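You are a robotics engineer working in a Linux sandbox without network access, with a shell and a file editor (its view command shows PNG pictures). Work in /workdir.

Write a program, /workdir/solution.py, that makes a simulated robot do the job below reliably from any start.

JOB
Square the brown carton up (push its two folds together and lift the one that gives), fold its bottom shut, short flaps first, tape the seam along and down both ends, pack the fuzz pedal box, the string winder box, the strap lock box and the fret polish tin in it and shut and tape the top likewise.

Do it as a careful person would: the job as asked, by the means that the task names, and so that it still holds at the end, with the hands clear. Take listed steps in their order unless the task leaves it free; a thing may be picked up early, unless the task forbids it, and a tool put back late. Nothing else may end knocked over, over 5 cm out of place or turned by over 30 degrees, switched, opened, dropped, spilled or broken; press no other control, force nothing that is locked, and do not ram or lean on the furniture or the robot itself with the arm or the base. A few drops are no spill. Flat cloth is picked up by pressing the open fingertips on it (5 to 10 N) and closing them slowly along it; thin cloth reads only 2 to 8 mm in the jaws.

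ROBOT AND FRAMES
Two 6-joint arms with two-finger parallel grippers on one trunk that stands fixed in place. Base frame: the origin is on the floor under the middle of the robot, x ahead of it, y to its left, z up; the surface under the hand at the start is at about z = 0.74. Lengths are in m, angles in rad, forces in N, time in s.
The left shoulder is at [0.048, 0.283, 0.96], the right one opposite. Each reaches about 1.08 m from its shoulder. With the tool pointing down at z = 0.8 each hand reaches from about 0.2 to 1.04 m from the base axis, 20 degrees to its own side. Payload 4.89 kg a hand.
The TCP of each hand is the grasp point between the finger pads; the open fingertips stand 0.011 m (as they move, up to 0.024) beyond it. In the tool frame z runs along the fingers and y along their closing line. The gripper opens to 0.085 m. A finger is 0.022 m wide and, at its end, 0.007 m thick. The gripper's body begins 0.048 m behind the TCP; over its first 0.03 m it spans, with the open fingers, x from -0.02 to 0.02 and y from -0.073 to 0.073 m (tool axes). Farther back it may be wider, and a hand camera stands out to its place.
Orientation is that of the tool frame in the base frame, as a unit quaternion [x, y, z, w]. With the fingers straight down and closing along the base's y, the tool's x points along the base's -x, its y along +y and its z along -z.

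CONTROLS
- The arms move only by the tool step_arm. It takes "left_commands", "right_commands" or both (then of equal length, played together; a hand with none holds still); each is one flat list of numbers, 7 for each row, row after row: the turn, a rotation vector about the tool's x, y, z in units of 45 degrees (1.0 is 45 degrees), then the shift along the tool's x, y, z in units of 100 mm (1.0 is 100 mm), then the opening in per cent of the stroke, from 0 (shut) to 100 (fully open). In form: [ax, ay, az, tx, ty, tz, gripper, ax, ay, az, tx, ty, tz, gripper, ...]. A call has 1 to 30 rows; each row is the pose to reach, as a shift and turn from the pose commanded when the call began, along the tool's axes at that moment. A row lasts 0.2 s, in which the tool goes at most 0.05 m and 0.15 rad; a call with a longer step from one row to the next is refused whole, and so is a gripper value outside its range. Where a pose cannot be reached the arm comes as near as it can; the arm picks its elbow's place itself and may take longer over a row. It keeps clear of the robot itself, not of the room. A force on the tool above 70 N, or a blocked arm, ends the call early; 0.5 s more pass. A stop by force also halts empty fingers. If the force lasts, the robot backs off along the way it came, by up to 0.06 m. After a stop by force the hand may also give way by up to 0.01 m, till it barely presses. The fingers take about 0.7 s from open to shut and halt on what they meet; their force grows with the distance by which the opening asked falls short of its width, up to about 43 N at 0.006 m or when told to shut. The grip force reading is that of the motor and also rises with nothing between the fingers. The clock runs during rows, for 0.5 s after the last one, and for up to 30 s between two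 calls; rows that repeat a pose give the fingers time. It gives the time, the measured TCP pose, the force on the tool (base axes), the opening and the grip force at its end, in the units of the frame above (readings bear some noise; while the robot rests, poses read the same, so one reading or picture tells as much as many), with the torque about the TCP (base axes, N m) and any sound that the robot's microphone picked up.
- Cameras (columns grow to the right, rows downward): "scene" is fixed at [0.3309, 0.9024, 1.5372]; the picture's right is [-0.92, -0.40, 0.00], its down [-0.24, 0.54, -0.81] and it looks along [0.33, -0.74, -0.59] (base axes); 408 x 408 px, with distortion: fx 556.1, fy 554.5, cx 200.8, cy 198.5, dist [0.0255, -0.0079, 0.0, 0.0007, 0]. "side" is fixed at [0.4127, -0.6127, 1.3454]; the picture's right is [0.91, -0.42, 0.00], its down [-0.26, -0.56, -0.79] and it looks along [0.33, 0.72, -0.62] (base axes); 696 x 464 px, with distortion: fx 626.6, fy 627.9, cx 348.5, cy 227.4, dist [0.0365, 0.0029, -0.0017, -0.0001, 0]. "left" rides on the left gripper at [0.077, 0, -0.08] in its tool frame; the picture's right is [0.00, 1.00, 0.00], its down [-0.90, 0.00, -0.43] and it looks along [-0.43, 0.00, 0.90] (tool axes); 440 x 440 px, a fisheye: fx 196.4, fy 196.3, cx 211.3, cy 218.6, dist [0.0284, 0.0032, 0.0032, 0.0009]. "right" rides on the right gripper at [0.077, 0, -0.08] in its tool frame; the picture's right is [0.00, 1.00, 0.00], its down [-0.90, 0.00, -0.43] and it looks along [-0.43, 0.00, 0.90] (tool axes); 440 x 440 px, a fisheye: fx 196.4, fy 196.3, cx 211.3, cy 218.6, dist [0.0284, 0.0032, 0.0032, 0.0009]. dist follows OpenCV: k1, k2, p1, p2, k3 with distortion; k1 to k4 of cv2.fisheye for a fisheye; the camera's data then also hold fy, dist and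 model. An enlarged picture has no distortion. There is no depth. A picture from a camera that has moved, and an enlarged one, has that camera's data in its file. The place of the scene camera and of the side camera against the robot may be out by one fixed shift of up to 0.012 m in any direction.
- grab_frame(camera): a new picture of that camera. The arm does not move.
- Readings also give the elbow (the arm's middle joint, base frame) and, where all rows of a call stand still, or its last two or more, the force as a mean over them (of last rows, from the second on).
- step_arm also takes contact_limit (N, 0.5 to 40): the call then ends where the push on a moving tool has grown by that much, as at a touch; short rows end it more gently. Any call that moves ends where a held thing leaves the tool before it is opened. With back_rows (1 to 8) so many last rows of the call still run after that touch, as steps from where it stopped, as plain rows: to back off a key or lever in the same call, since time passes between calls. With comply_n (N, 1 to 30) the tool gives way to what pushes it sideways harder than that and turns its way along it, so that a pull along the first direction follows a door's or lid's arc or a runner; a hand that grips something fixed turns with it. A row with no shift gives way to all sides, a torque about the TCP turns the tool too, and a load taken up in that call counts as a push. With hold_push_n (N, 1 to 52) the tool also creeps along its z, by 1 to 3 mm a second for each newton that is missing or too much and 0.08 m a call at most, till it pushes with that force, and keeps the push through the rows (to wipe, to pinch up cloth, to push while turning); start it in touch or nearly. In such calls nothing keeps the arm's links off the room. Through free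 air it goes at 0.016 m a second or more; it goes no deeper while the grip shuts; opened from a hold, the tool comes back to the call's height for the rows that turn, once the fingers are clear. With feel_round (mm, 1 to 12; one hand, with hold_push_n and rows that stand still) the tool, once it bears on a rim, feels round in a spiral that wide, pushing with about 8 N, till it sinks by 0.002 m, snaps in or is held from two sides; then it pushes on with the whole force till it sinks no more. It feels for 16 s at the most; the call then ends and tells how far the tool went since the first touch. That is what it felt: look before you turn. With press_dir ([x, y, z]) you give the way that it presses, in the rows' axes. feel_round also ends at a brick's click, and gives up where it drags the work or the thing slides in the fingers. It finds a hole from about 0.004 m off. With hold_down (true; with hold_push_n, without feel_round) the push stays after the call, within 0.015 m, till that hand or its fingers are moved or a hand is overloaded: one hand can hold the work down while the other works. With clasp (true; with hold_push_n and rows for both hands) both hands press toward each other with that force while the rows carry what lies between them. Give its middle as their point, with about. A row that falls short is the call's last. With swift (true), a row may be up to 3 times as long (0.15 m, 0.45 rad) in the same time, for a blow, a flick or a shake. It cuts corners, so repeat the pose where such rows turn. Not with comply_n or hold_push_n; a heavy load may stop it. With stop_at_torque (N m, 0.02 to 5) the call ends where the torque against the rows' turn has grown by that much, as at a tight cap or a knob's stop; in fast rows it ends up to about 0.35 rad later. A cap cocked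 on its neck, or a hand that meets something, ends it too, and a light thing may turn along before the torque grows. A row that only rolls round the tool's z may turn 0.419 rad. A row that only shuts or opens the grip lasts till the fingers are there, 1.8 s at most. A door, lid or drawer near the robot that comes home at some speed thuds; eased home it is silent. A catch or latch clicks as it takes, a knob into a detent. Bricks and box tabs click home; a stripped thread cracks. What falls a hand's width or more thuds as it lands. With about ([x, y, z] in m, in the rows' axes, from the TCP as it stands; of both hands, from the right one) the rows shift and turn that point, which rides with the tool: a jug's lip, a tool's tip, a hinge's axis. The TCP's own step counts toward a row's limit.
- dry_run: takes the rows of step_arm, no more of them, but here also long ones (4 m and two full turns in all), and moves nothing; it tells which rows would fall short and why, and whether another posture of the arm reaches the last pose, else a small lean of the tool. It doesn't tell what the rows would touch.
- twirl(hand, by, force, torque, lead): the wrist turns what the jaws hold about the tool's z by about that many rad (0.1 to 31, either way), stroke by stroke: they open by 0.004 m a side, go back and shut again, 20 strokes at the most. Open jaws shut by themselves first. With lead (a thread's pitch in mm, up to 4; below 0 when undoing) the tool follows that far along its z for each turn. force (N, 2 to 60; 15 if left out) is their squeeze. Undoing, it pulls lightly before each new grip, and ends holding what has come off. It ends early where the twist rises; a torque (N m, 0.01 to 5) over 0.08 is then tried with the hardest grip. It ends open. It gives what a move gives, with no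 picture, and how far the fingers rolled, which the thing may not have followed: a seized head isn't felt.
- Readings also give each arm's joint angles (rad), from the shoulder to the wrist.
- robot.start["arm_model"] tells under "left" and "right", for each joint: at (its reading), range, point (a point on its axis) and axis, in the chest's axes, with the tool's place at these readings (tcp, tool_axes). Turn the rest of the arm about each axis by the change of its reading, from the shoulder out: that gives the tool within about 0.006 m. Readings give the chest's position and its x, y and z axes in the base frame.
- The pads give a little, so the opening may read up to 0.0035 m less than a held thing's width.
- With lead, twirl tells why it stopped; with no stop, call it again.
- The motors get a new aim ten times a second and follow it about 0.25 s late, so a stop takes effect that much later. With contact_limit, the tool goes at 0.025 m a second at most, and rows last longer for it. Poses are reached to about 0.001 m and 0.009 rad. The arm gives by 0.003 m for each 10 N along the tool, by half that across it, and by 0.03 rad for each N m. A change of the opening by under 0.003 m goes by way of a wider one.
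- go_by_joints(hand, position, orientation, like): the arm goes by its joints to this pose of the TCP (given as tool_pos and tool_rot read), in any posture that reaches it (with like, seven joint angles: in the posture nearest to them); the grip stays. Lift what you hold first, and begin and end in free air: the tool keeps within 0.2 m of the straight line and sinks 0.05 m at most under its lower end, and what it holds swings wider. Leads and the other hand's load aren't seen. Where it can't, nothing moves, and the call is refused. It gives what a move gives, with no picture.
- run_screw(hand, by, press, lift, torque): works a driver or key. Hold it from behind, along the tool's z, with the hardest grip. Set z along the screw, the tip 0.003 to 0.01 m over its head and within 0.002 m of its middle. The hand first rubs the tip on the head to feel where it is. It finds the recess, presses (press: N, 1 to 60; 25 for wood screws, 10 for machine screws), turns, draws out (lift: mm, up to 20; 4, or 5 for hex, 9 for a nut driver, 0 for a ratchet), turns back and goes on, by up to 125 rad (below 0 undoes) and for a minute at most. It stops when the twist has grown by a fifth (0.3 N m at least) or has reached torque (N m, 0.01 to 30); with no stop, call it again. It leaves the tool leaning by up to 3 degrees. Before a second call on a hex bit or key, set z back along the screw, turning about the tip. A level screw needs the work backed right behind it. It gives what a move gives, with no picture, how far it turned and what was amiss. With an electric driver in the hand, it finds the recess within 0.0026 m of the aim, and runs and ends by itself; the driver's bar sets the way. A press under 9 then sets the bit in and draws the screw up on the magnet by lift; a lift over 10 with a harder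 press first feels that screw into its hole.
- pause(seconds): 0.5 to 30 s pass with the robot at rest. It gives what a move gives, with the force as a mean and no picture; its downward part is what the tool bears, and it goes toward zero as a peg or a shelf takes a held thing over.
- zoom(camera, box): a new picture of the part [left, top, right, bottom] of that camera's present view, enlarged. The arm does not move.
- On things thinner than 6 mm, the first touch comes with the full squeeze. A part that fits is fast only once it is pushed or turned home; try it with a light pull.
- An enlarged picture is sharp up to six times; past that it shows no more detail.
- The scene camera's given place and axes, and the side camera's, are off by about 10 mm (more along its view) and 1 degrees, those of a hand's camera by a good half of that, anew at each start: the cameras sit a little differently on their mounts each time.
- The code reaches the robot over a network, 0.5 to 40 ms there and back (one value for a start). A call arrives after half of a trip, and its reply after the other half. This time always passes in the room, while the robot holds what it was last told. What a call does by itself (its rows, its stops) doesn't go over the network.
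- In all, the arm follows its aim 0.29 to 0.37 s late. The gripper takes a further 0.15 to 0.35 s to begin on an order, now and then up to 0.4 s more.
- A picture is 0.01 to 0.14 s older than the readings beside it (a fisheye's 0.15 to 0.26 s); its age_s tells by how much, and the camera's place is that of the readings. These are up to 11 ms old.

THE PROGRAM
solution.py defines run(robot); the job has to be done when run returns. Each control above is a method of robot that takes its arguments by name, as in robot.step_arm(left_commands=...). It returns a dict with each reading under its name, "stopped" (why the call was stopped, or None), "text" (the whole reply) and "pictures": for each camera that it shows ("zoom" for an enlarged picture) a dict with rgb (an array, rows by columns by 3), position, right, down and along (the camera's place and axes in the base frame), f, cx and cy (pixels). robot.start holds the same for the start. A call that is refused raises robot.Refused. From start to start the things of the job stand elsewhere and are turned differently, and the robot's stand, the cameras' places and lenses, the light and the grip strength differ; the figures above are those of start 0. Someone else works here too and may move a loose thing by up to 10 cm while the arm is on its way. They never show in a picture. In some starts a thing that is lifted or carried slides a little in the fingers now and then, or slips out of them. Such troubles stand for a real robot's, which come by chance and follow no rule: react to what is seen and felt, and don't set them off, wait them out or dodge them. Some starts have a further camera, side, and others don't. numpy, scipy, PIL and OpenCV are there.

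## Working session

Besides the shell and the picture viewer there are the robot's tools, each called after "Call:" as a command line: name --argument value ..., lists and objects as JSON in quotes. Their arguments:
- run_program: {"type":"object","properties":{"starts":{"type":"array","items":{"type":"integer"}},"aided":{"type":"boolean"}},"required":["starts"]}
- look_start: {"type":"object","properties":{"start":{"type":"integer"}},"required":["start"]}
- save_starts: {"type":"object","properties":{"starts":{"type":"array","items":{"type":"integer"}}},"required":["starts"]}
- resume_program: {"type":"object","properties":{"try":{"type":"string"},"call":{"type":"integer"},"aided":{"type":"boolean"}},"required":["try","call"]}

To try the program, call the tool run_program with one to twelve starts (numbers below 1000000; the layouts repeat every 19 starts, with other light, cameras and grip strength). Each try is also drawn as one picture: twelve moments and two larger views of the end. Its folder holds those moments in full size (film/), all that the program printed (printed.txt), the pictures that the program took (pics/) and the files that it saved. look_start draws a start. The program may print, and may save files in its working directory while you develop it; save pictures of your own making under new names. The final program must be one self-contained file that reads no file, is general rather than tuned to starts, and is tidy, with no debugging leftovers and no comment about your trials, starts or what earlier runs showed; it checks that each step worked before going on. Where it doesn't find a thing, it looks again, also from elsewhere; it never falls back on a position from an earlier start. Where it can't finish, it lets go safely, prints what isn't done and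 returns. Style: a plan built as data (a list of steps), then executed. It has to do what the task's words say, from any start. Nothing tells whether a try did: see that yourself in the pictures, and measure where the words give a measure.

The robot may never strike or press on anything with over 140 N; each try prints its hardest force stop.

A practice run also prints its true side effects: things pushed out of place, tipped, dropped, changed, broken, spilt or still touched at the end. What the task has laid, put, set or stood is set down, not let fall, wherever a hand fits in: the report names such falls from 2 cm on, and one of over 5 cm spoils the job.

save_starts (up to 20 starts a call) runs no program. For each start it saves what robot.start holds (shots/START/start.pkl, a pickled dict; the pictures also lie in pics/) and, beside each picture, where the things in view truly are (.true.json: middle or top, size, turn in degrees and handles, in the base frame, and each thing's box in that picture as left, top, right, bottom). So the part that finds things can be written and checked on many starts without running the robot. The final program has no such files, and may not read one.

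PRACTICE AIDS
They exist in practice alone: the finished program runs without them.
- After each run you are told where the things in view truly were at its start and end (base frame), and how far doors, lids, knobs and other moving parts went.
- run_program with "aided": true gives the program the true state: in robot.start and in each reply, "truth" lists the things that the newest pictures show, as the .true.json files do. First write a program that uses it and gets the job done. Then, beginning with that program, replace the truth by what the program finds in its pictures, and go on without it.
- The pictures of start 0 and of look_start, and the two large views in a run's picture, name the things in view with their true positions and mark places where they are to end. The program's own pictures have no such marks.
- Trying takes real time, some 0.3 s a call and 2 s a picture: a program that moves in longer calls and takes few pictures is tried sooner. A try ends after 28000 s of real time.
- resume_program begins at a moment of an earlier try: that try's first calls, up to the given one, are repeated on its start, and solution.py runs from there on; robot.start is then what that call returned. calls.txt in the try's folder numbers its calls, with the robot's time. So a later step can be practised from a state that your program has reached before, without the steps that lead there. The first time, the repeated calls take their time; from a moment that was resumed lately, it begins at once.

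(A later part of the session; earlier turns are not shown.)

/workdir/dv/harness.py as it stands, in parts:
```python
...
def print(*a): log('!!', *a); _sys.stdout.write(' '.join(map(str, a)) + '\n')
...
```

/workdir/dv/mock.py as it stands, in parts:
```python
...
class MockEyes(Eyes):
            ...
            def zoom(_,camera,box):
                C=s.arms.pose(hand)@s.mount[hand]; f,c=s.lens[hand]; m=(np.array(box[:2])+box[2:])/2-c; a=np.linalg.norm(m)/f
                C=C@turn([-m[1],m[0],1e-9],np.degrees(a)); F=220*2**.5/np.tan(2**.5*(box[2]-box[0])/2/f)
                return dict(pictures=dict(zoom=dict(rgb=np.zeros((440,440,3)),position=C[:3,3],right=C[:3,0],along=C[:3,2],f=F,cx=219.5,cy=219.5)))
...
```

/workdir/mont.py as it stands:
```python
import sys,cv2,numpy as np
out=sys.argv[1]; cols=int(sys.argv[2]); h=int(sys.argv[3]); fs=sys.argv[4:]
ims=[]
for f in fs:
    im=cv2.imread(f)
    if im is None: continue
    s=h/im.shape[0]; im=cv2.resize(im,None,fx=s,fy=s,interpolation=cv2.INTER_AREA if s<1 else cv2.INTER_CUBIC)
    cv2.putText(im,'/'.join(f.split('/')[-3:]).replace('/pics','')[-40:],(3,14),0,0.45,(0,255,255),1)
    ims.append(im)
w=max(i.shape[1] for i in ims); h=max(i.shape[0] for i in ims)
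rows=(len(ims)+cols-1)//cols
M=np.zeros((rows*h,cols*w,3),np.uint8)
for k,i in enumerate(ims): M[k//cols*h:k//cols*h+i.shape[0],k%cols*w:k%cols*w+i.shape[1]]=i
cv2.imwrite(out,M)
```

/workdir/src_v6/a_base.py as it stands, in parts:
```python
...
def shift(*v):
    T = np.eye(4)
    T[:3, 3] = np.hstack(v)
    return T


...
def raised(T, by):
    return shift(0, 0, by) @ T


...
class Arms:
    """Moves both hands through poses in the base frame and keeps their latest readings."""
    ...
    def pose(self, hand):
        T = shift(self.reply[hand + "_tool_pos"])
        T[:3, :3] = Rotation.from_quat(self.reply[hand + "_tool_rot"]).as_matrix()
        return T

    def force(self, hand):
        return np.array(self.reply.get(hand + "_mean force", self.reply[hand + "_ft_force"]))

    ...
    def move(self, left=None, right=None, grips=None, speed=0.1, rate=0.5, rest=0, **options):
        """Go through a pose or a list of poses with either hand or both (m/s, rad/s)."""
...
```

```bash
cd /workdir && cat runs/074_start3001/printed.txt; ls runs/074_start3001 ; sed -n 270,345p runs/074_start3001/calls.txt | cut -c1-260; cat dv/plain.py; cat /tmp/f.py
```

```text
pack the fret polish tin: what the left hand held slipped out
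pack the fret polish tin: a move was cut short: stopped in row 6 (left hand): the force on the tool changed by as much as was asked; the commanded pose now lies on the row's line, as far along as the tool got
pack the fret polish tin: a move was cut short: stopped in row 12 (left hand): the force on the tool changed by as much as was asked; the commanded pose now lies on the row's line, as far along as the tool got
Stopped at 'pack the fret polish tin': it did not work in three goes.
Not done: pack the fret polish tin; turn the carton for taping its top; fold the far short flap of the top; fold the near short flap of the top; fold the long flaps of the top; take the tape gun for the top; tape the top; have the tape gun back in its place after the top.
calls.txt
film
film.png
pics
printed.txt
solution.py
270 803.9 s step_arm
271 806.3 s step_arm
272 807.8 s step_arm
273 811.2 s step_arm
274 812.7 s step_arm
275 819.4 s step_arm
276 821.7 s step_arm
277 826.3 s step_arm
278 826.3 s zoom
279 831.2 s step_arm
280 831.3 s zoom
281 836.0 s step_arm
282 836.0 s zoom
283 840.7 s step_arm
284 840.7 s zoom
285 846.6 s step_arm
286 846.6 s zoom
287 851.3 s step_arm
288 851.3 s zoom
289 856.0 s step_arm
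290 856.0 s zoom
291 860.9 s step_arm
292 860.9 s zoom
293 869.0 s step_arm
294 871.2 s step_arm
295 871.3 s zoom
296 874.7 s step_arm
297 877.1 s step_arm
298 878.6 s step_arm
299 884.4 s step_arm
300 890.2 s step_arm
301 891.9 s step_arm
302 893.8 s step_arm
303 899.6 s step_arm
304 901.2 s step_arm
305 903.4 s step_arm
306 904.9 s step_arm
307 911.5 s step_arm
308 913.8 s step_arm
309 918.4 s step_arm
310 918.4 s zoom
311 923.4 s step_arm
312 923.4 s zoom
313 928.1 s step_arm
314 928.1 s zoom
315 932.8 s step_arm
316 932.9 s zoom
317 937.5 s step_arm
318 937.6 s zoom
319 942.4 s step_arm
320 942.5 s zoom
321 950.1 s step_arm
322 951.1 s step_arm
323 951.1 s zoom
324 954.3 s step_arm
325 955.8 s step_arm
326 962.5 s step_arm
327 963.5 s step_arm
328 968.1 s step_arm
329 968.1 s zoom
330 973.2 s step_arm
331 973.2 s zoom
332 977.9 s step_arm
333 977.9 s zoom
334 982.6 s step_arm
335 982.6 s zoom
336 984.3 s step_arm
337 989.0 s step_arm
"""views from the pictures of a plain (unaided) run; the cameras' errors are left out"""
exec(open('/workdir/dv/data.py').read())
def pic(run,name):
    d=json.load(open(f'runs/{run}/pics/{name}.json')); d['rgb']=cv2.imread(f'runs/{run}/pics/{name}.png')[...,::-1].copy(); return d
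class PlainEyes(Eyes):
    def __init__(s,run):
        s.run=run; s.error=dict.fromkeys(HANDS,np.eye(4)); s.white=dict.fromkeys(HANDS,np.ones(3)); s.lit=dict.fromkeys(HANDS,150.)
        for h,n in zip(HANDS,(2,3)):
            s.balance(s.view(n,h),[(x, y, BENCH) for x in np.arange(0.6, 0.9, 0.005) for y in np.arange(-0.5, 0.1, 0.005)])
    def view(s,n,h='left'): return View(h,pic(s.run,'%03d_zoom'%n),np.eye(4),np.eye(4),s.white[h])
exec(open('/workdir/dv/plain.py').read())
e=PlainEyes('074_start3002'); print(e.white)
v=e.view(7); b=v.brown()>.9; print('lit',np.median(v.rgb[b,1])); e.lit['left']=np.median(v.rgb[b,1])
C=Carton('bottom',.722,-.073,0,-2); ims=[]
for ns in ((241,242),(244,245),(247,248)):
    vs=[e.view(n) for n in ns]
    for it in ITEMS:
        NOTES.clear(); s=e.item(it,vs,np.array([.8,.25,.74]),.29,C.solids()); print(ns,it.name,NOTES,s and s.pose[:2,3])
    v=vs[0]; P=v.project(np.array([(.656+dx,.241+dy,.766) for dx in np.linspace(-.018,.018,12) for dy in np.linspace(-.03,.03,12)]))
    hsv=sample(cv2.cvtColor(v.rgb,cv2.COLOR_RGB2HSV),P[None])[0]; print('  hsv',np.percentile(hsv,[10,50,75,90],axis=0).tolist(), np.median(sample(pic(e.run,'%03d_zoom'%ns[0])['rgb'],P[None])[0],0))
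```

```bash
cd /workdir && cat dv/data.py; ls runs | tail -40; ls shots | head -100 | tr '\n' ' '
```

```text
"""offline access to the saved looks"""
import sys,glob,pickle,os,json,time
os.chdir('/workdir')
for f in ('a_base','b_model','c_eyes'): exec(compile(open(f'src/{f}.py').read(),f,'exec'))
from scipy.optimize import least_squares as _lsq
_h=open('dv/harness.py').read(); exec(_h[_h.index('def true_carton'):_h.index('def note')]); exec(_h[_h.index('def fm'):_h.index('def _line')])
DEBUG=True; NOTES=[]
def note(*a): NOTES.append(' '.join(map(str,a)))
exec(_h[_h.index('def dT'):_h.index('def seen_carton')])
np.set_printoptions(precision=3,suppress=True,linewidth=200)
LAY=json.load(open('layouts.json'))
def looks(pat,kinds=None):
    for f in sorted(glob.glob(f'runs/{pat}/look_*.pkl')):
        d=pickle.load(open(f,'rb')); d['file']=f; d['run']=f.split('/')[1]; d['id']=d['run'].replace('_start','s')+'/'+f[-7:-4]
        if kinds and d['kind'] not in kinds: continue
        if d['kind'] in('carton','calibrate','peek'): d['guess']=Carton(*d['guess'])
        yield d
def sheet(ims,cols,h=330,out='v/a.png',labels=None):
    ims=[cv2.resize(i,(int(i.shape[1]*h/i.shape[0]),h),interpolation=cv2.INTER_AREA) for i in ims]
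    w=max(i.shape[1] for i in ims); M=np.zeros((-(-len(ims)//cols)*h,cols*w,3),np.uint8)
    for k,i in enumerate(ims):
        if i.ndim==2: i=np.dstack([i]*3)
        i=np.ascontiguousarray(i)
        if labels: cv2.putText(i,labels[k],(3,12),0,.4,(255,255,0),1)
        M[k//cols*h:k//cols*h+h,k%cols*w:k%cols*w+i.shape[1]]=i
    cv2.imwrite(out,M[...,::-1])
class OffEyes(Eyes):
    def __init__(s,d):
        s.mount=d['mount']; s.error=dict(d.get('error') or dict.fromkeys(HANDS,np.eye(4))); s.white=dict(d.get('white') or dict.fromkeys(HANDS,np.ones(3))); s.lit=dict(d.get('lit',{}))
    def views(s,d):
        return [View(v['hand'],dict(rgb=v['rgb'],position=v['given'][:3,3],right=v['given'][:3,0],along=v['given'][:3,2],f=v['f'],cx=v['centre'][0],cy=v['centre'][1]),v['tool'],s.error[v['hand']],s.white[v['hand']]) for v in d['views']]
def draw(v,solids,like=None,col=(0,255,0)):
    im=np.clip(v.rgb,0,255).astype(np.uint8)
    if like is not None: im=np.dstack([im[...,0],im[...,1],(like*255).astype(np.uint8)])
    im=np.ascontiguousarray(im); cs,_=cv2.findContours(v.cover(solids),cv2.RETR_LIST,cv2.CHAIN_APPROX_NONE); cv2.drawContours(im,cs,-1,col,1); return im
def dc(c,t): return f'dx{(c.x-t.x)*1000:+5.1f} dy{(c.y-t.y)*1000:+5.1f} yaw{c.yaw-t.yaw:+5.1f} sk{c.skew-t.skew:+5.1f} f{fm(np.subtract(c[5:],t[5:]))}'
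def white_of(v):
    l=np.log(v.rgb+4); u=l[...,0]-l[...,1]; w=l[...,2]-l[...,1]
    P=np.array([[[x,y,.74] for y in np.arange(-.6,.1,.004)] for x in np.arange(.6,.9,.004)]); px=v.project(P)
    u,w,g=[sample(a,px) for a in (u,w,v.rgb[...,1])]; ok=(np.abs(u)<.13)&(np.abs(w)<.16)&(g>80)
    return np.exp([np.median(u[ok]),0,np.median(w[ok])])
065_start390
066_start394
067_start394
068_start390
069_start570
069_start572
069_start575
069_start578
069_start579
069_start580
069_start581
069_start583
069_start584
069_start585
069_start586
069_start588
073_start1208
073_start1226
073_start1231
073_start1234
073_start1235
073_start1236
073_start1237
073_start1241
073_start1249
073_start1250
073_start1258
073_start579
074_start3000
074_start3001
074_start3002
074_start3003
074_start3004
074_start3005
074_start3006
074_start3007
074_start3008
074_start3009
074_start3010
074_start3011
0 1 10 101 102 103 104 105 106 107 108 109 11 110 111 112 113 114 115 116 117 118 119 12 1200 1201 1202 1203 1204 1205 1206 1207 1208 1209 1210 1211 1212 1213 1214 1215 1216 1217 1218 1219 1220 1221 1222 1223 1224 1225 1226 1227 1228 1229 1230 1231 1232 1233 1234 1235 1236 1237 1238 1239 1240 1241 1242 1243 1244 1245 1246 1247 1248 1249 1250 1251 1252 1253 1254 1255 1256 1257 1258 1259 13 14 15 16 17 18 2 3 38 4 5 6 7 8 9 
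```

```bash
cd /workdir && ls runs/074_start3001/pics | grep png | tail -32 | tr '\n' ' '; ls runs/074_start3001/film; python3 mont.py v/a.png 4 380 runs/074_start3001/pics/{28[0-9],29[0-9],31[02],32[03]}_zoom.png 2>&1 | tail -2
```

```text
260_zoom.png 263_zoom.png 276_zoom.png 278_zoom.png 280_zoom.png 283_zoom.png 297_zoom.png 299_zoom.png 308_zoom.png 310_zoom.png 312_zoom.png 315_zoom.png 325_zoom.png 327_zoom.png 329_zoom.png 331_zoom.png 333_zoom.png 336_zoom.png 338_zoom.png 340_zoom.png 343_zoom.png 359_zoom.png 361_zoom.png 363_zoom.png 365_zoom.png 367_zoom.png 369_zoom.png 373_zoom.png 379_zoom.png 381_zoom.png 383_zoom.png 385_zoom.png 00_0s.png
01_39s.png
02_89s.png
03_118s.png
04_171s.png
05_223s.png
06_318s.png
07_400s.png
08_552s.png
09_687s.png
10_900s.png
11_989s.png
[ WARN:0@0.061] global loadsave.cpp:275 findDecoder imread_('runs/074_start3001/pics/32[03]_zoom.png'): can't open/read file: check file path/integrity
```

```bash
cd /workdir && python3 mont.py v/a.png 4 380 runs/074_start3001/pics/{327,329,338,340,343,361,363,373}_zoom.png
```

```text
(no output)
```

View /workdir/v/a.png

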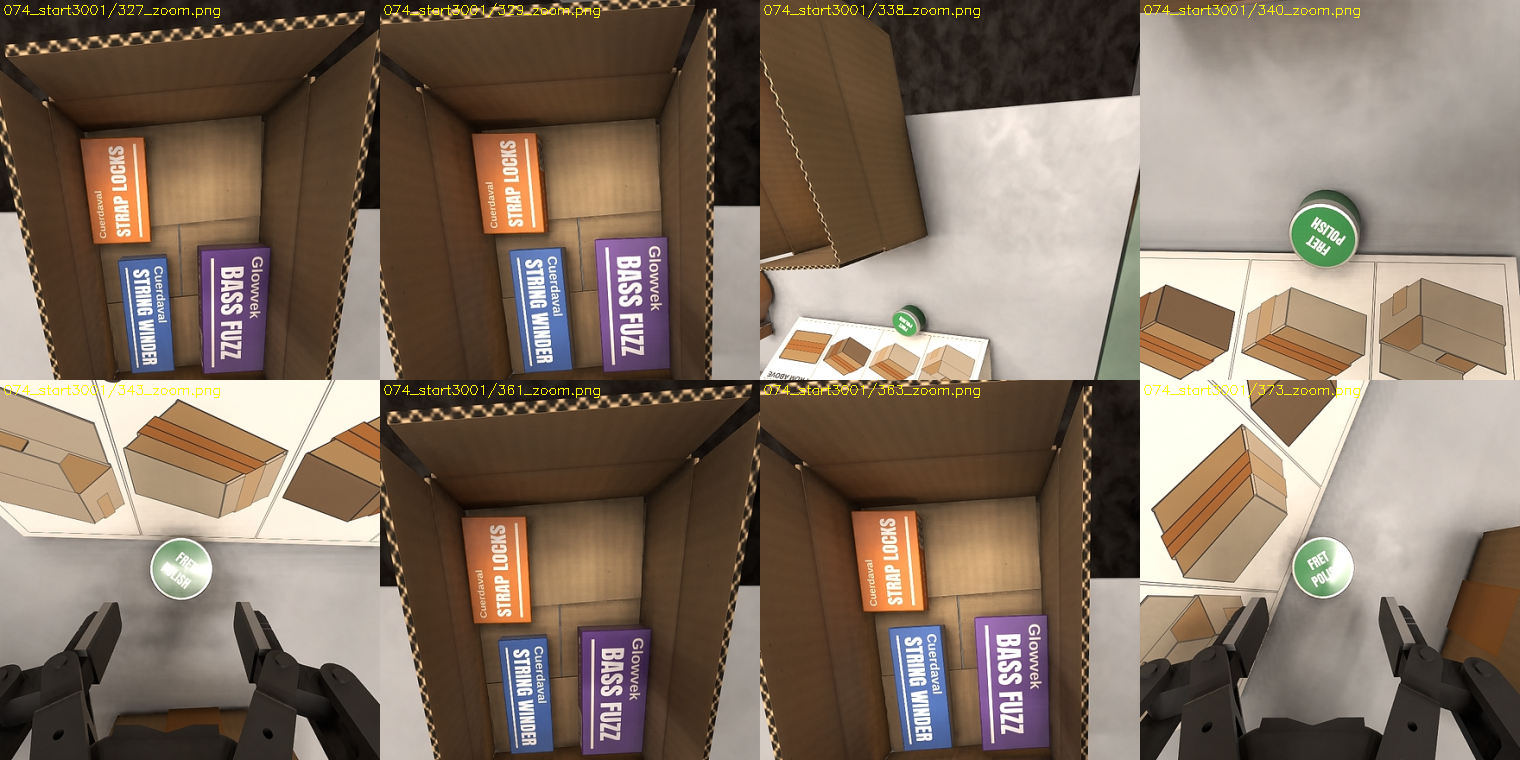

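```bash
cd /workdir && cat > solution.py <<'EOF'
def run(robot):
    s = robot.start
    print(s["text"])
    for cam in ("left", "scene"):
        r = robot.grab_frame(camera=cam)
        for t in r.get("truth", []):
            print(cam, t)
    print(robot.pause(seconds=1)["text"])
EOF
```

```text
(no output)
```

Call:
resume_program --try "074_start3001" --call 301 --aided true

```text
start 3001: the program ran to its end; ended at 894 s after 3 calls; force stops 0; side effects: sold polish is still touched; picture: runs/075_start3001/film.png
truly, at the start (base frame, m): brown carton middle [0.811, -0.048, 0.742], turned -96.0 degrees; fuzz pedal box middle [0.745, 0.168, 0.761], turned 27.0 degrees; brown carton inside top [0.767, -0.043, 0.813], turned -96.0 degrees; string winder box middle [0.887, 0.132, 0.755], turned 3.0 degrees; strap lock box middle [0.734, 0.296, 0.753], turned -144.0 degrees; fret polish tin middle [0.912, 0.221, 0.755], turned -9.0 degrees; brown carton back bottom flap middle [0.71, -0.178, 0.751], turned to 0.0 degrees (shut 90.0, open 0.0); brown carton back wall middle [0.796, -0.187, 0.751], turned to 178.0 degrees (shut 90.0, open 0.0); red tape gun middle [0.85, -0.423, 0.769], turned 17.0 degrees; brown carton back top flap middle [0.882, -0.196, 0.751], turned to 0.0 degrees (shut 90.0, open 0.0); bridge saddle middle [0.59, 0.355, 0.749], turned -90.0 degrees; bass knob middle [0.646, 0.355, 0.749], turned -90.0 degrees; bridge saddle middle [0.59, 0.41, 0.749], turned -90.0 degrees; brown carton front bottom flap middle [0.725, -0.038, 0.742], turned to 0.0 degrees (shut 90.0, open 0.0); bridge thumb nut middle [0.646, 0.41, 0.75], turned -90.0 degrees; brown carton left bottom flap middle [0.733, -0.009, 0.748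], turned to 0.0 degrees (shut 90.0, open 0.0)
truly, at the end (base frame, m): brown carton middle [0.699, -0.125, 0.793], turned -178.0 degrees; fuzz pedal box middle [0.733, -0.009, 0.768], turned 1.0 degrees; brown carton inside top [0.698, -0.053, 0.748], turned -178.0 degrees; string winder box middle [0.738, -0.083, 0.762], turned 2.0 degrees; strap lock box middle [0.641, -0.101, 0.76], turned -179.0 degrees; fret polish tin middle [0.639, -0.027, 0.797], turned -122.0 degrees; brown carton right wall middle [0.593, -0.056, 0.792], turned to 87.5 degrees (shut 90.0, open 0.0); brown carton back wall middle [0.69, 0.019, 0.792], turned to 92.5 degrees (shut 90.0, open 0.0); brown carton right top flap middle [0.592, -0.056, 0.875], turned to -1.5 degrees (shut 90.0, open 0.0); brown carton right bottom flap middle [0.628, -0.053, 0.745], turned to 89.7 degrees (shut 90.0, open 0.0); brown carton back top flap middle [0.69, 0.019, 0.879], turned to 0.5 degrees (shut 90.0, open 0.0); brown carton back bottom flap middle [0.691, -0.017, 0.742], turned to 89.9 degrees (shut 90.0, open 0.0); brown carton front bottom flap middle [0.698, -0.089, 0.742], turned to 89.9 degrees (shut 90.0, open 0.0); brown carton front top flap middle [0.699, -0.125, 0.879], turned to -0.8 degrees (shut 90.0, open 0.0); brown carton left bottom flap middle [0.761, -0.053, 0.745], turned to 89.7 degrees (shut 90.0, open 0.0); brown carton left wall middle [0.796, -0.05, 0.792], turned to 87.5 degrees (shut 90.0, open 0.0)
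truly, parts that move: brown carton back bottom flap turns from 90 (shut) to 0 (open) degrees: 0 at the start, -1.4 to 90.4 on the way, 89.9 at the end; brown carton back wall turns from 90 (shut) to 0 (open) degrees: 178 at the start, 45.5 to 178 on the way, 92.5 at the end; brown carton back top flap turns from 90 (shut) to 0 (open) degrees: 0 at the start, -0.8 to 2.7 on the way, 0.5 at the end; brown carton front bottom flap turns from 90 (shut) to 0 (open) degrees: 0 at the start, -0.1 to 90.3 on the way, 89.9 at the end; brown carton left bottom flap turns from 90 (shut) to 0 (open) degrees: 0 at the start, 0 to 115.1 on the way, 89.7 at the end; brown carton left wall turns from 90 (shut) to 0 (open) degrees: 2 at the start, 2 to 134.5 on the way, 87.5 at the end; brown carton left top flap turns from 90 (shut) to 0 (open) degrees: 0 at the start, 0 to 0 on the way, -0 at the end; brown carton front top flap turns from 90 (shut) to 0 (open) degrees: 0 at the start, -0.9 to 1.4 on the way, -0.8 at the end
.056, 0.839], 'now': -1.5, 'shut_open': [90.0, 0.0]}
scene {'name': 'brown carton right bottom flap', 'centre': [0.628, -0.053, 0.745], 'handles': [[0.657, -0.074, 0.745]], 'moves': 'turns', 'axis': [0.07, -1.0, 0.0], 'pivot': [0.593, -0.056, 0.746], 'now': 89.7, 'shut_open': [90.0, 0.0]}
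scene {'name': 'brown carton back top flap', 'centre': [0.69, 0.019, 0.879], 'handles': [[0.69, 0.018, 0.906]], 'moves': 'turns', 'axis': [1.0, 0.03, 0.0], 'pivot': [0.69, 0.019, 0.843], 'now': 0.5, 'shut_open': [90.0, 0.0]}
scene {'name': 'brown carton back bottom flap', 'centre': [0.691, -0.017, 0.742], 'handles': [[0.659, -0.045, 0.742]], 'moves': 'turns', 'axis': [-1.0, -0.03, 0.0], 'pivot': [0.69, 0.019, 0.742], 'now': 89.9, 'shut_open': [90.0, 0.0]}
scene {'name': 'brown carton front bottom flap', 'centre': [0.698, -0.089, 0.742], 'handles': [[0.73, -0.061, 0.742]], 'moves': 'turns', 'axis': [1.0, 0.03, 0.0], 'pivot': [0.699, -0.125, 0.742], 'now': 89.9, 'shut_open': [90.0, 0.0]}
scene {'name': 'brown carton front top flap', 'centre': [0.699, -0.125, 0.879], 'handles': [[0.699, -0.125, 0.906]], 'moves': 'turns', 'axis': [-1.0, -0.03, 0.0], 'pivot': [0.699, -0.124, 0.843], 'now': -0.8, 'shut_open': [90.0, 0.0]}
scene {'name': 'brown carton left bottom flap', 'centre': [0.761, -0.053, 0.745], 'handles': [[0.732, -0.032, 0.745]], 'moves': 'turns', 'axis': [-0.07, 1.0, 0.0], 'pivot': [0.796, -0.05, 0.746], 'now': 89.7, 'shut_open': [90.0, 0.0]}
scene {'name': 'brown carton left wall', 'centre': [0.796, -0.05, 0.792], 'moves': 'turns', 'axis': [0.0, 0.0, -1.0], 'pivot': [0.79, 0.02, 0.792], 'now': 87.5, 'shut_open': [90.0, 0.0]}
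time: 893.5
left_tool_pos: [0.6451, -0.0337, 0.8249]
left_tool_rot: [0.992, 0.024, -0.004, -0.123]
left_ft_force: [0.1, -0.8, -0.5]
left_mean force: [-0.14, 0.14, -0.58]
left_ft_torque: [0.03, -0.02, 0.02]
left_finger_gap: 0.0504
left_gripper_force: 31.0
left_joint angles: [0.545, 0.84, 0.0, 1.18, 1.88, 1.773, -2.536]
left_elbow: [0.3257, 0.2494, 1.2452]
right_tool_pos: [0.6345, -0.3643, 1.0646]
right_tool_rot: [0.0, 0.967, 0.214, 0.135]
right_ft_force: [0.1, 0.7, -0.2]
right_mean force: [-0.01, -0.01, 0.14]
right_ft_torque: [-0.03, 0.02, 0.02]
right_finger_gap: 0.026
right_gripper_force: 0.0
right_joint angles: [-0.351, 0.054, 0.0, 1.829, 2.002, 1.072, -0.321]
right_elbow: [0.0861, -0.423, 1.3837]
chest position: [-0.0, 0.0002, 0.96]
chest axes: [[1.0, 0.0, 0.0], [0.0, 1.0, 0.0], [0.0, 0.0, 1.0]]
hardest press of base, trunk or arm so far: 57 N
```

```bash
cd /workdir && cp final_v6.py solution.py && head -30 runs/075_start3001/printed.txt | cut -c1-330; ls runs/075_start3001/pics; grep -n "polish" runs/075_start3001/printed.txt | cut -c1-400
```

```text
time: 891.9
left_tool_pos: [0.6451, -0.0339, 0.8251]
left_tool_rot: [0.993, 0.023, -0.005, -0.117]
left_ft_force: [0.0, -0.5, -1.3]
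left_ft_torque: [0.04, 0.04, 0.01]
left_finger_gap: 0.0504
left_gripper_force: 30.9
left_joint angles: [0.541, 0.836, 0.0, 1.187, 1.887, 1.763, -2.541]
left_elbow: [0.3267, 0.2521, 1.247]
right_tool_pos: [0.6347, -0.3644, 1.0645]
right_tool_rot: [0.0, 0.967, 0.214, 0.135]
right_ft_force: [1.0, -0.6, -0.1]
right_ft_torque: [0.02, -0.01, 0.03]
right_finger_gap: 0.026
right_gripper_force: 0.0
right_joint angles: [-0.351, 0.054, 0.0, 1.829, 2.002, 1.072, -0.321]
right_elbow: [0.0861, -0.423, 1.3837]
left joints allow a turn about the tool's z of: [0.524, -5.585]
chest position: [0.0003, 0.0001, 0.96]
chest axes: [[1.0, 0.0, -0.0003], [0.0, 1.0, 0.0001], [0.0003, -0.0001, 1.0]]
hardest press of base, trunk or arm so far: 57 N
stopped in row 6 (left hand): the force on the tool changed by as much as was asked; the commanded pose now lies on the row's line, as far along as the tool got
left {'name': 'brown carton', 'centre': [0.699, -0.125, 0.793], 'size': [0.2, 0.101, 0.004], 'yaw': -178.0, 'tilt': 90, 'foot_top_z': [0.742, 0.843]}
left {'name': 'fuzz pedal box', 'centre': [0.733, -0.009, 0.768], 'size': [0.105, 0.055, 0.042], 'yaw': 1.0, 'tilt': 0, 'foot_top_z': [0.747, 0.789]}
left {'name': 'brown carton inside', 'top': [0.698, -0.053, 0.748], 'size': [0.188, 0.128], 'yaw': -178.0}
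left {'name': 'string winder box', 'centre': [0.738, -0.083, 0.762], 'size': [0.1, 0.04, 0.03], 'yaw': 2.0, 'tilt': 0, 'foot_top_z': [0.747, 0.777]}
left {'name': 'strap lock box', 'centre': [0.641, -0.101, 0.76], 'size': [0.07, 0.046, 0.026], 'yaw': -179.0, 'tilt': 0, 'foot_top_z': [0.747, 0.773]}
left {'name': 'fret polish tin', 'centre': [0.639, -0.027, 0.797], 'size': [0.051, 0.051, 0.03], 'yaw': -122.0, 'tilt': 28, 'foot_top_z': [0.77, 0.824]}
left {'name': 'brown carton right wall', 'centre': [0.593, -0.056, 0.792], 'moves': 'turns', 'axis': [0.0, 0.0, -1.0], 'pivot': [0.599, -0.125, 0.793], 'now': 87.5, 'shut_open': [90.0, 0.0]}
left {'name': 'brown carton back wall', 'centre': [0.69, 0.019, 0.792], 'moves': 'turns', 'axis': [0.0, 0.0, -1.0], 'pivot': [0.59, 0.014, 0.792], 'now': 92.5, 'shut_open': [90.0, 0.0]}
351_left.json
351_left.png
352_scene.json
352_scene.png
28:left {'name': 'fret polish tin', 'centre': [0.639, -0.027, 0.797], 'size': [0.051, 0.051, 0.03], 'yaw': -122.0, 'tilt': 28, 'foot_top_z': [0.77, 0.824]}
44:scene {'name': 'fret polish tin', 'centre': [0.639, -0.027, 0.797], 'size': [0.051, 0.051, 0.03], 'yaw': -122.0, 'tilt': 28, 'foot_top_z': [0.77, 0.824]}
```

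```bash
cd /workdir && grep -H "pack the" runs/0{69,73,74}_*/printed.txt | grep -v "Not done" | cut -c1-150; cat src/a_base.py > solution.py && cat >> solution.py <<'EOF'

def run(robot):
    np.set_printoptions(precision=4, suppress=True)
    arms = Arms(robot)
    arms.grip["left"] = 0
    T0 = arms.aim["left"]
    def say(tag):
        print(tag, arms.pose("left")[:3, 3], "F", arms.force("left"), "M", arms.reply["left_ft_torque"], (arms.reply["stopped"] or "")[:30])
    for d in (0.004, 0.008, 0.011):
        arms.move(left=raised(T0, -d), speed=0.01, rest=4); say(d)
        if abs(arms.force("left")[2]) > 6:
            break
    robot.zoom(camera="scene", box=[100, 60, 300, 260])
    arms.move(left=raised(T0, 0.012), speed=0.03, rest=2)
    for dy in (-0.004, 0.004, 0):
        arms.move(left=shift(0, dy, 0.012) @ T0, speed=0.03, rest=2); say(("up", dy))
        arms.move(left=shift(0, dy, -0.022) @ T0, speed=0.025, contact_limit=9); say(("down", dy))
        arms.move(left=shift(0, dy, 0.012) @ T0, speed=0.03, rest=2)
EOF
```

```text
runs/069_start572/printed.txt:pack the fuzz pedal box: what the left hand held slipped out
runs/069_start572/printed.txt:pack the strap lock box: what the left hand held slipped out
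runs/069_start575/printed.txt:pack the fret polish tin: the fret polish tin has been moved
runs/069_start581/printed.txt:pack the fret polish tin: what the left hand held slipped out
runs/069_start584/printed.txt:pack the string winder box: a move was cut short: stopped in row 11 (left hand): the force on the tool changed by as muc
runs/069_start586/printed.txt:pack the fuzz pedal box: the fuzz pedal box has been moved
runs/073_start1250/printed.txt:pack the strap lock box: a move was cut short: stopped in row 29 (left hand): the force on the tool changed by as much 
runs/073_start1250/printed.txt:pack the strap lock box: a move was cut short: stopped in row 30 (left hand): the force on the tool changed by as much 
runs/073_start1250/printed.txt:pack the fret polish tin: a move was cut short: stopped in row 5 (left hand): the force on the tool changed by as much 
runs/073_start579/printed.txt:pack the fret polish tin: a move was cut short: stopped in row 28 (left hand): the force on the tool changed by as much 
runs/074_start3001/printed.txt:pack the fret polish tin: what the left hand held slipped out
runs/074_start3001/printed.txt:pack the fret polish tin: a move was cut short: stopped in row 6 (left hand): the force on the tool changed by as much 
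runs/074_start3001/printed.txt:pack the fret polish tin: a move was cut short: stopped in row 12 (left hand): the force on the tool changed by as much
runs/074_start3001/printed.txt:Stopped at 'pack the fret polish tin': it did not work in three goes.
runs/074_start3004/printed.txt:pack the string winder box: what the left hand held slipped out
runs/074_start3009/printed.txt:pack the strap lock box: what the left hand held slipped out
runs/074_start3010/printed.txt:pack the strap lock box: what the left hand held slipped out
```

Call:
resume_program --try "074_start3001" --call 301 --aided true

```text
start 3001: the program ran to its end; ended at 916 s after 14 calls; force stops 0; side effects: sold polish is still touched; picture: runs/076_start3001/film.png
truly, at the start (base frame, m): brown carton middle [0.811, -0.048, 0.742], turned -96.0 degrees; fuzz pedal box middle [0.745, 0.168, 0.761], turned 27.0 degrees; brown carton inside top [0.767, -0.043, 0.813], turned -96.0 degrees; string winder box middle [0.887, 0.132, 0.755], turned 3.0 degrees; strap lock box middle [0.734, 0.296, 0.753], turned -144.0 degrees; fret polish tin middle [0.912, 0.221, 0.755], turned -9.0 degrees; brown carton back bottom flap middle [0.71, -0.178, 0.751], turned to 0.0 degrees (shut 90.0, open 0.0); brown carton back wall middle [0.796, -0.187, 0.751], turned to 178.0 degrees (shut 90.0, open 0.0); red tape gun middle [0.85, -0.423, 0.769], turned 17.0 degrees; brown carton back top flap middle [0.882, -0.196, 0.751], turned to 0.0 degrees (shut 90.0, open 0.0); bridge saddle middle [0.59, 0.355, 0.749], turned -90.0 degrees; bass knob middle [0.646, 0.355, 0.749], turned -90.0 degrees; bridge saddle middle [0.59, 0.41, 0.749], turned -90.0 degrees; brown carton front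 bottom flap middle [0.725, -0.038, 0.742], turned to 0.0 degrees (shut 90.0, open 0.0); bridge thumb nut middle [0.646, 0.41, 0.75], turned -90.0 degrees; brown carton left bottom flap middle [0.733, -0.009, 0.748], turned to 0.0 degrees (shut 90.0, open 0.0)
truly, at the end (base frame, m): brown carton middle [0.697, -0.123, 0.793], turned -180.0 degrees; fuzz pedal box middle [0.732, -0.009, 0.768], turned 0.0 degrees; brown carton inside top [0.696, -0.052, 0.748], turned -180.0 degrees; string winder box middle [0.736, -0.083, 0.762], turned 1.0 degrees; strap lock box middle [0.639, -0.098, 0.76], turned 180.0 degrees; fret polish tin middle [0.639, -0.026, 0.809], turned -122.0 degrees; brown carton right top flap middle [0.59, -0.052, 0.875], turned to -1.5 degrees (shut 90.0, open 0.0); brown carton right wall middle [0.591, -0.052, 0.792], turned to 87.5 degrees (shut 90.0, open 0.0); brown carton back top flap middle [0.69, 0.021, 0.879], turned to -1.1 degrees (shut 90.0, open 0.0); brown carton back wall middle [0.69, 0.02, 0.792], turned to 92.5 degrees (shut 90.0, open 0.0); brown carton right bottom flap middle [0.627, -0.051, 0.746], turned to 89.7 degrees (shut 90.0, open 0.0); brown carton back bottom flap middle [0.69, -0.016, 0.742], turned to 89.9 degrees (shut 90.0, open 0.0); brown carton front top flap middle [0.697, -0.124, 0.879], turned to -0.8 degrees (shut 90.0, open 0.0); brown carton front bottom flap middle [0.696, -0.088, 0.742], turned to 89.9 degrees (shut 90.0, open 0.0); brown carton left bottom flap middle [0.759, -0.053, 0.746], turned to 89.7 degrees (shut 90.0, open 0.0); brown carton left top flap middle [0.795, -0.051, 0.875], turned to -0.0 degrees (shut 90.0, open 0.0)
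truly, parts that move: brown carton back bottom flap turns from 90 (shut) to 0 (open) degrees: 0 at the start, 0 to 89.9 on the way, 89.9 at the end; brown carton back wall turns from 90 (shut) to 0 (open) degrees: 178 at the start, 92.5 to 178 on the way, 92.5 at the end; brown carton back top flap turns from 90 (shut) to 0 (open) degrees: 0 at the start, -1.1 to 0.5 on the way, -1.1 at the end; brown carton front bottom flap turns from 90 (shut) to 0 (open) degrees: 0 at the start, 0 to 89.9 on the way, 89.9 at the end; brown carton left bottom flap turns from 90 (shut) to 0 (open) degrees: 0 at the start, 0 to 89.7 on the way, 89.7 at the end; brown carton right wall turns from 90 (shut) to 0 (open) degrees: 87.5 at the start, 87.5 to 87.5 on the way, 87.5 at the end; brown carton right top flap turns from 90 (shut) to 0 (open) degrees: -1.5 at the start, -1.9 to -1.5 on the way, -1.5 at the end; brown carton right bottom flap turns from 90 (shut) to 0 (open) degrees: 89.7 at the start, 89.7 to 89.7 on the way, 89.7 at the end
0.004 [ 0.6455 -0.0337  0.8207] F [ 0.31 -0.23 -0.62] M [-0.02, 0.03, 0.01] 
0.008 [ 0.6455 -0.0335  0.8167] F [ 0.3   0.02 -0.74] M [0.02, 0.03, 0.03] 
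0.011 [ 0.6449 -0.0328  0.8135] F [ 0.67 -0.07 -0.4 ] M [-0.03, 0.04, 0.02] 
('up', -0.004) [ 0.6458 -0.0373  0.8371] F [ 0.05  0.   -0.78] M [0.01, 0.0, 0.01] 
('down', -0.004) [ 0.6449 -0.037   0.8023] F [ 1.1  0.2 -0.2] M [0.0, 0.08, 0.05] 
('up', 0.004) [ 0.6451 -0.0296  0.8368] F [ 0.12 -1.1  -0.35] M [0.09, 0.0, -0.02] 
('down', 0.004) [ 0.6453 -0.0297  0.8027] F [ 0.4 -0.7  0.1] M [0.03, -0.02, -0.01] 
('up', 0) [ 0.6451 -0.0338  0.8368] F [-0.19  0.02 -0.52] M [0.02, 0.01, -0.02] 
('down', 0) [ 0.6457 -0.0332  0.8031] F [ 0.2 -0.3 -1. ] M [0.01, 0.02, -0.01]
```

```bash
cd /workdir && cp final_v6.py solution.py && cat runs/076_start3001/printed.txt | cut -c1-200; ls runs/076_start3001/pics
```

```text
0.004 [ 0.6455 -0.0337  0.8207] F [ 0.31 -0.23 -0.62] M [-0.02, 0.03, 0.01] 
0.008 [ 0.6455 -0.0335  0.8167] F [ 0.3   0.02 -0.74] M [0.02, 0.03, 0.03] 
0.011 [ 0.6449 -0.0328  0.8135] F [ 0.67 -0.07 -0.4 ] M [-0.03, 0.04, 0.02] 
('up', -0.004) [ 0.6458 -0.0373  0.8371] F [ 0.05  0.   -0.78] M [0.01, 0.0, 0.01] 
('down', -0.004) [ 0.6449 -0.037   0.8023] F [ 1.1  0.2 -0.2] M [0.0, 0.08, 0.05] 
('up', 0.004) [ 0.6451 -0.0296  0.8368] F [ 0.12 -1.1  -0.35] M [0.09, 0.0, -0.02] 
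('down', 0.004) [ 0.6453 -0.0297  0.8027] F [ 0.4 -0.7  0.1] M [0.03, -0.02, -0.01] 
('up', 0) [ 0.6451 -0.0338  0.8368] F [-0.19  0.02 -0.52] M [0.02, 0.01, -0.02] 
('down', 0) [ 0.6457 -0.0332  0.8031] F [ 0.2 -0.3 -1. ] M [0.01, 0.02, -0.01] 
355_zoom.json
355_zoom.png
```

```bash
cd /workdir && for r in 073_start1250 073_start579; do echo == $r; grep -n -i "stopped\|STEP" runs/$r/log.txt | cut -c1-200 | sed -n '1,200p' | grep -n -i "pack\|stopped" | tail -22; done; grep -n -B6 -A3 "row 29\|row 30 \|row 5 " runs/073_start1250/log.txt | cut -c1-230 | tail -70
```

```text
== 073_start1250
1:63:    >> stopped in row 3 (right hand): the held thing left the tool; the commanded pose is now the measured one
2:152:    >> stopped in row 4 (left hand): the held thing left the tool; the commanded pose is now the measured one
3:200:    >> stopped in row 3 (left hand): the held thing left the tool; the commanded pose is now the measured one
4:212:    >> stopped in row 5 (right hand): the held thing left the tool; the commanded pose is now the measured one
5:216:    >> stopped in row 3 (left hand): the held thing left the tool; the commanded pose is now the measured one
6:219:    >> stopped in row 4 (right hand): the held thing left the tool; the commanded pose is now the measured one
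7:313:!! pack the strap lock box: a move was cut short: stopped in row 29 (left hand): the force on the tool changed by as much as was asked; the commanded pose now lies on the row's line, as far along 
8:349:!! pack the strap lock box: a move was cut short: stopped in row 30 (left hand): the force on the tool changed by as much as was asked; the commanded pose now lies on the row's line, as far along 
9:428:!! pack the fret polish tin: a move was cut short: stopped in row 5 (left hand): the force on the tool changed by as much as was asked; the commanded pose now lies on the row's line, as far along 
10:559:    >> stopped in row 4 (left hand): the held thing left the tool; the commanded pose is now the measured one
== 073_start579
1:149:    >> stopped in row 4 (left hand): the held thing left the tool; the commanded pose is now the measured one
2:205:    >> stopped in row 5 (right hand): the held thing left the tool; the commanded pose is now the measured one
3:209:    >> stopped in row 5 (right hand): the held thing left the tool; the commanded pose is now the measured one
4:213:    >> stopped in row 3 (left hand): the held thing left the tool; the commanded pose is now the measured one
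5:348:!! pack the fret polish tin: a move was cut short: stopped in row 28 (left hand): the force on the tool changed by as much as was asked; the commanded pose now lies on the row's line, as far along
6:492:    >> stopped in row 4 (left hand): the held thing left the tool; the commanded pose is now the measured one
206-[167] tip_ov:221 l(620,-86,901) F(-0.6,0.5,0.1) g51 r(613,-350,900) F(0.3,-0.2,-0.4) g52
207-[168] tip_ov:221 l(620,-86,901) F(0.2,-0.1,-0.2) g51 r(613,-350,900) F(-0.1,-0.1,-0.1) g51
208-[169] tip_ov:222 l(616,-107,849) F(0.9,0.2,-0.1) g51 r(611,-328,851) F(-0.4,-0.1,-0.1) g51
209-[170] tip_ov:223 l(616,-125,846) F(-1.2,15.5,-0.1) g52 r(613,-311,852) F(1.9,-14.3,3.2) g52
210-[171] tip_ov:227 l(644,-124,838) F(-6.2,17.8,2.0) g53 r(649,-315,845) F(6.2,-16.3,-1.9) g53
211-[172] tip_ov:227 l(646,-123,827) F(-6.2,15.7,1.9) g51 r(651,-316,834) F(5.6,-14.7,-3.1) g52
212:    >> stopped in row 5 (right hand): the held thing left the tool; the commanded pose is now the measured one
213-[173] tip_ov:227 l(648,-123,829) F(-4.5,15.2,2.8) g53 r(652,-314,829) F(5.8,-16.2,2.0) g53
214-[174] tip_ov:227 l(648,-123,829) F(-5.0,15.2,3.2) g53 r(651,-314,829) F(5.2,-15.2,0.1) g53
215-[175] tip_ov:229 l(648,-123,825) F(-0.4,3.8,0.0) g52 r(652,-315,826) F(1.4,-2.1,-1.4) g52
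--
307-[248] pack:571 l(660,56,768) F(-0.2,-0.5,-0.4) g64
308-[249] pack:572 l(660,56,768) F(0.0,0.2,0.2) g46
309-[250] pack:574 l(659,56,818) F(-0.2,1.3,-0.2) g46
310-[251] pack:576 l(585,-176,956) F(0.1,0.2,-0.5) g46
311-[252] pack:577 l(584,-197,833) F(0.2,-0.2,1.8) g46
312-    >> touch
313:!! pack the strap lock box: a move was cut short: stopped in row 29 (left hand): the force on the tool changed by as much as was asked; the commanded pose now lies on the row's line, as far along as the tool got
314-[253] let_go:87 l(583,-197,940) F(-0.9,-0.4,-0.4) g46
315-[254] let_go:88 l(661,59,791) F(0.2,-0.1,-1.0) g46
316-[255] let_go:89 l(660,59,768) F(1.1,-0.1,0.3) g46
--
343-[275] pack:571 l(661,58,773) F(-0.3,0.2,-0.8) g64
344-[276] pack:572 l(662,58,773) F(0.1,-0.1,0.1) g46
345-[277] pack:574 l(660,58,822) F(-0.1,-0.4,0.1) g46
346-[278] pack:576 l(586,-173,960) F(0.0,0.1,-0.8) g46
347-[279] pack:577 l(585,-197,834) F(0.6,-0.7,1.1) g46
348-    >> touch
349:!! pack the strap lock box: a move was cut short: stopped in row 30 (left hand): the force on the tool changed by as much as was asked; the commanded pose now lies on the row's line, as far along as the tool got
350-[280] let_go:87 l(584,-195,938) F(-0.1,-0.3,-0.1) g46
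351-[281] let_go:88 l(661,59,786) F(0.6,-0.1,-0.8) g46
352-[282] let_go:89 l(663,58,773) F(-0.1,-1.3,-0.3) g46
--
422-[338] pack:572 l(764,95,770) F(0.1,-0.1,-0.0) g50
423-[339] pack:574 l(764,94,818) F(-0.3,-0.3,0.1) g50
424-[340] pack:576 l(590,-179,957) F(0.1,0.1,-0.6) g50
425-[341] pack:577 l(593,-154,827) F(1.1,-0.3,0.0) g50
426-[342] pack:579 l(592,-154,814) F(-0.8,0.5,-0.2) g50
427-    >> touch
428:!! pack the fret polish tin: a move was cut short: stopped in row 5 (left hand): the force on the tool changed by as much as was asked; the commanded pose now lies on the row's line, as far along as the tool got
429-[343] let_go:87 l(594,-153,942) F(0.3,0.6,-0.4) g50
430-[344] let_go:88 l(763,99,790) F(0.2,-0.0,-1.0) g50
431-[345] let_go:89 l(767,94,770) F(0.6,-0.2,-0.3) g50
```

```bash
cd /workdir && python3 /tmp/f.py 2>&1 | cut -c1-220; sed -n 1,200p dv/mock.py | head -80
```

```text
{'left': array([1.01 , 0.955, 0.895]), 'right': array([1.057, 0.982, 0.911])}
lit 170.16452
(241, 242) fuzz pedal box ['spot 0.79 0 (0.79,0.48)'] [0.676 0.146]
(241, 242) string winder box ['spot 0.77 0 (0.77,0.53)'] [0.9   0.189]
(241, 242) strap lock box ['spot 0.43 0 (0.43,0.16)'] None
(241, 242) fret polish tin ['spot 0.73 0 (0.73)'] [0.796 0.196]
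  hsv [[24.824743461608886, 0.059679505228996274, 233.80400543212892], [26.74789047241211, 0.5032407939434052, 237.5841293334961], [27.017348289489746, 0.582404613494873, 238.91064453125], [29.497869682312018, 0.59352971
(244, 245) fuzz pedal box ['spot 0.65 0 (0.65,0.67)'] [0.675 0.145]
(244, 245) string winder box ['spot 0.73 0 (0.73,0.65)'] [0.9   0.188]
(244, 245) strap lock box ['spot 0.00 0 (0.00,0.00)'] None
(244, 245) fret polish tin ['spot 0.64 0 (0.64)'] [0.799 0.19 ]
  hsv [[25.524571228027344, 0.08167130202054977, 247.21929016113282], [28.79639720916748, 0.4490392953157425, 252.13709259033203], [30.175568103790283, 0.5381802469491959, 262.0744323730469], [53.47385902404789, 0.572172
(247, 248) fuzz pedal box ['spot 0.63 0 (0.63,0.56)'] [0.677 0.147]
(247, 248) string winder box ['spot 0.77 0 (0.77,0.54)'] [0.9  0.19]
(247, 248) strap lock box ['spot 0.06 0 (0.06,0.09)'] None
(247, 248) fret polish tin ['spot 0.72 0 (0.72)'] [0.801 0.194]
  hsv [[25.415376472473145, 0.08167680650949478, 240.15688934326172], [26.50933265686035, 0.48021286725997925, 244.58551025390625], [28.581029415130615, 0.591649979352951, 249.50587463378906], [35.06059875488281, 0.61032
"""Runs the job on a robot that only follows its rows; reports reach and clearances.  mock.py LAYOUTS [deep(D/C) [steps]]"""
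import sys, json, pickle
sys.path.insert(0,'/workdir')
import geo
for f in ('a_base','b_model','c_eyes','d_job'): exec(compile(open(f'/workdir/src/{f}.py').read(),f,'exec'))
DEBUG = False
np.set_printoptions(precision=3,suppress=True)
LAY=json.load(open('/workdir/layouts.json'))
class Fake:
    class Refused(Exception): pass
    def __init__(s,n):
        s.start=pickle.load(open(f'/workdir/shots/{n}/start.pkl','rb')); s.o=dict(s.start); s.rows=[]; s.calls=0; s.time=0; s.pics=0
        s.T={}; s.g=dict(left=100,right=100); s.width={}
        for h in HANDS:
            T=shift(s.o[h+'_tool_pos']); T[:3,:3]=Rotation.from_quat(s.o[h+'_tool_rot']).as_matrix(); s.T[h]=T
    def step_arm(s,**kw):
        s.calls+=1; T0=dict(s.T); R={h:np.reshape(kw[h+'_commands'],(-1,7)) for h in HANDS if h+'_commands' in kw}
        n=len(next(iter(R.values()))); s.time+=.2*n+.5; stop=None
        if 'contact_limit' in kw and s.job.mock_touch: n=max(1,int(n*.6)); stop='touch'
        for i in range(n):
            for h,r in R.items():
                D=shift(r[i,3:6]/10); D[:3,:3]=cv2.Rodrigues(r[i,:3]*np.pi/4)[0]; T=T0[h]@D
                d,a=apart(s.T[h],T); assert d<=.0501 and a<=.1501,(d,a); s.T[h]=T; s.g[h]=r[i,6]; assert 0<=r[i,6]<=100
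                if r[i,6]>0: s.width.pop(h,None)
            s.rows.append((dict(s.T),{h:max(s.g[h],s.width.get(h,0)/STROKE) for h in HANDS},s.job.carton,GUN_GRASP if s.job.holds_gun() else None,{n:i for n,i in s.job.items.items() if n not in s.job.packed},list(R),line()))
        o=dict(s.o,stopped=stop,text='heard: snap' if s.job.holds_gun() and 'hold_push_n' not in kw else 'heard: rip')
        for h in HANDS:
            o[h+'_tool_pos']=s.T[h][:3,3]; o[h+'_tool_rot']=Rotation.from_matrix(s.T[h][:3,:3]).as_quat(); o[h+'_ft_force']=[0,10*SIDE[h]*(not s.job.holds_gun()),-4.1*(h=='right')]; o[h+'_finger_gap']=max(s.g[h]*.00085,s.width.get(h,0))
        s.o=o; return o
def line():
    f=sys._getframe(); out=[]
    while f:
        if f.f_code.co_filename=='d_job' and f.f_code.co_name not in('go','look_at','bring_over'): out.append(f.f_lineno)
        f=f.f_back
    return out[0]
class MockEyes(Eyes):
    def picture(s,hand,points,margin):
        r=s.arms.robot; r.pics+=1
        class R:
            def zoom(_,camera,box):
                C=s.arms.pose(hand)@s.mount[hand]; f,c=s.lens[hand]; m=(np.array(box[:2])+box[2:])/2-c; a=np.linalg.norm(m)/f
                C=C@turn([-m[1],m[0],1e-9],np.degrees(a)); F=220*2**.5/np.tan(2**.5*(box[2]-box[0])/2/f)
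                return dict(pictures=dict(zoom=dict(rgb=np.zeros((440,440,3)),position=C[:3,3],right=C[:3,0],along=C[:3,2],f=F,cx=219.5,cy=219.5)))
        s.arms.robot=R(); v=Eyes0.picture(s,hand,points,margin); s.arms.robot=r; return v
    def balance(s,*a): pass
    def bench_edge(s,*a): return .6+s.lay['off'][0]
    def seen(s,what,solids,views):
        k=max(v.shows(solids) for v in views)
        if k<1: print('   only partly in view',what,k)
    def flat_carton(s,V,*a): c=Carton('side',*s.lay['C'],88); s.seen('flat',c.solids(),V); return c
    def gun(s,V,*a):
        dx,dy=s.lay['off']; G=on_bench(*s.lay.get('G',[.717+dx,-.398+dy,8]))@shift(0,0,GUN_HALF); s.seen('gun',gun_solids(G),V); return G
    def handle_end(s): return 0
    def item(s,i,V,near,within,*a,packed=False):
        T=on_bench(*s.lay[i.name]) if not packed else s.job.carton.base()@shift(i.x,np.sign(i.tilt)*.04,0); s.seen(i.name,item_solids(i,T),V); return i._replace(pose=T)
    def carton(s,g,V):
        for v in V: s.seen('carton',g.solids(),[v])
        return 1,g
    def calibrate(s,g,V):
        for v in V: s.seen('cal',g.solids(),[v])
        return g
    def fold(s,*a): return 60
    def taped(s,*a): return np.arange(26)>0
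class MockArms(Arms):
    def touch(s,*a,**k):
        s.robot.job.mock_touch=True; r=Arms.touch(s,*a,**k); s.robot.job.mock_touch=False; return r
    def take(s,h,w): s.robot.width[h]=w; Arms.take(s,h,w)
Eyes0=Eyes; Eyes=MockEyes
def one(n,deep,only):
    r=Fake(n); job=Job(r); job.arms.__class__=MockArms; job.eyes.lay=LAY[n]; r.job=job.eyes.job=job; job.mock_touch=False
    if 'patch' in globals(): patch(job)
    room=geo.room(*LAY[n]['off']); out=[]; prev={}
    for k,(what,step,check,*args) in enumerate(PLAN+[('end',Job.let_go,lambda j:1)]):
        r.rows=[]; job.earlier=None; step(job,*args); job.earlier=None
        if not check(job,*args): print('check fails',what)
        bad={}
        if only and k not in only: prev={}; continue
        def note(key,v,txt=''):
            if key not in bad or v<bad[key][0]: bad[key]=(v,txt)
        for i,(T,g,c,held,items,moving,ln) in enumerate(r.rows):
```

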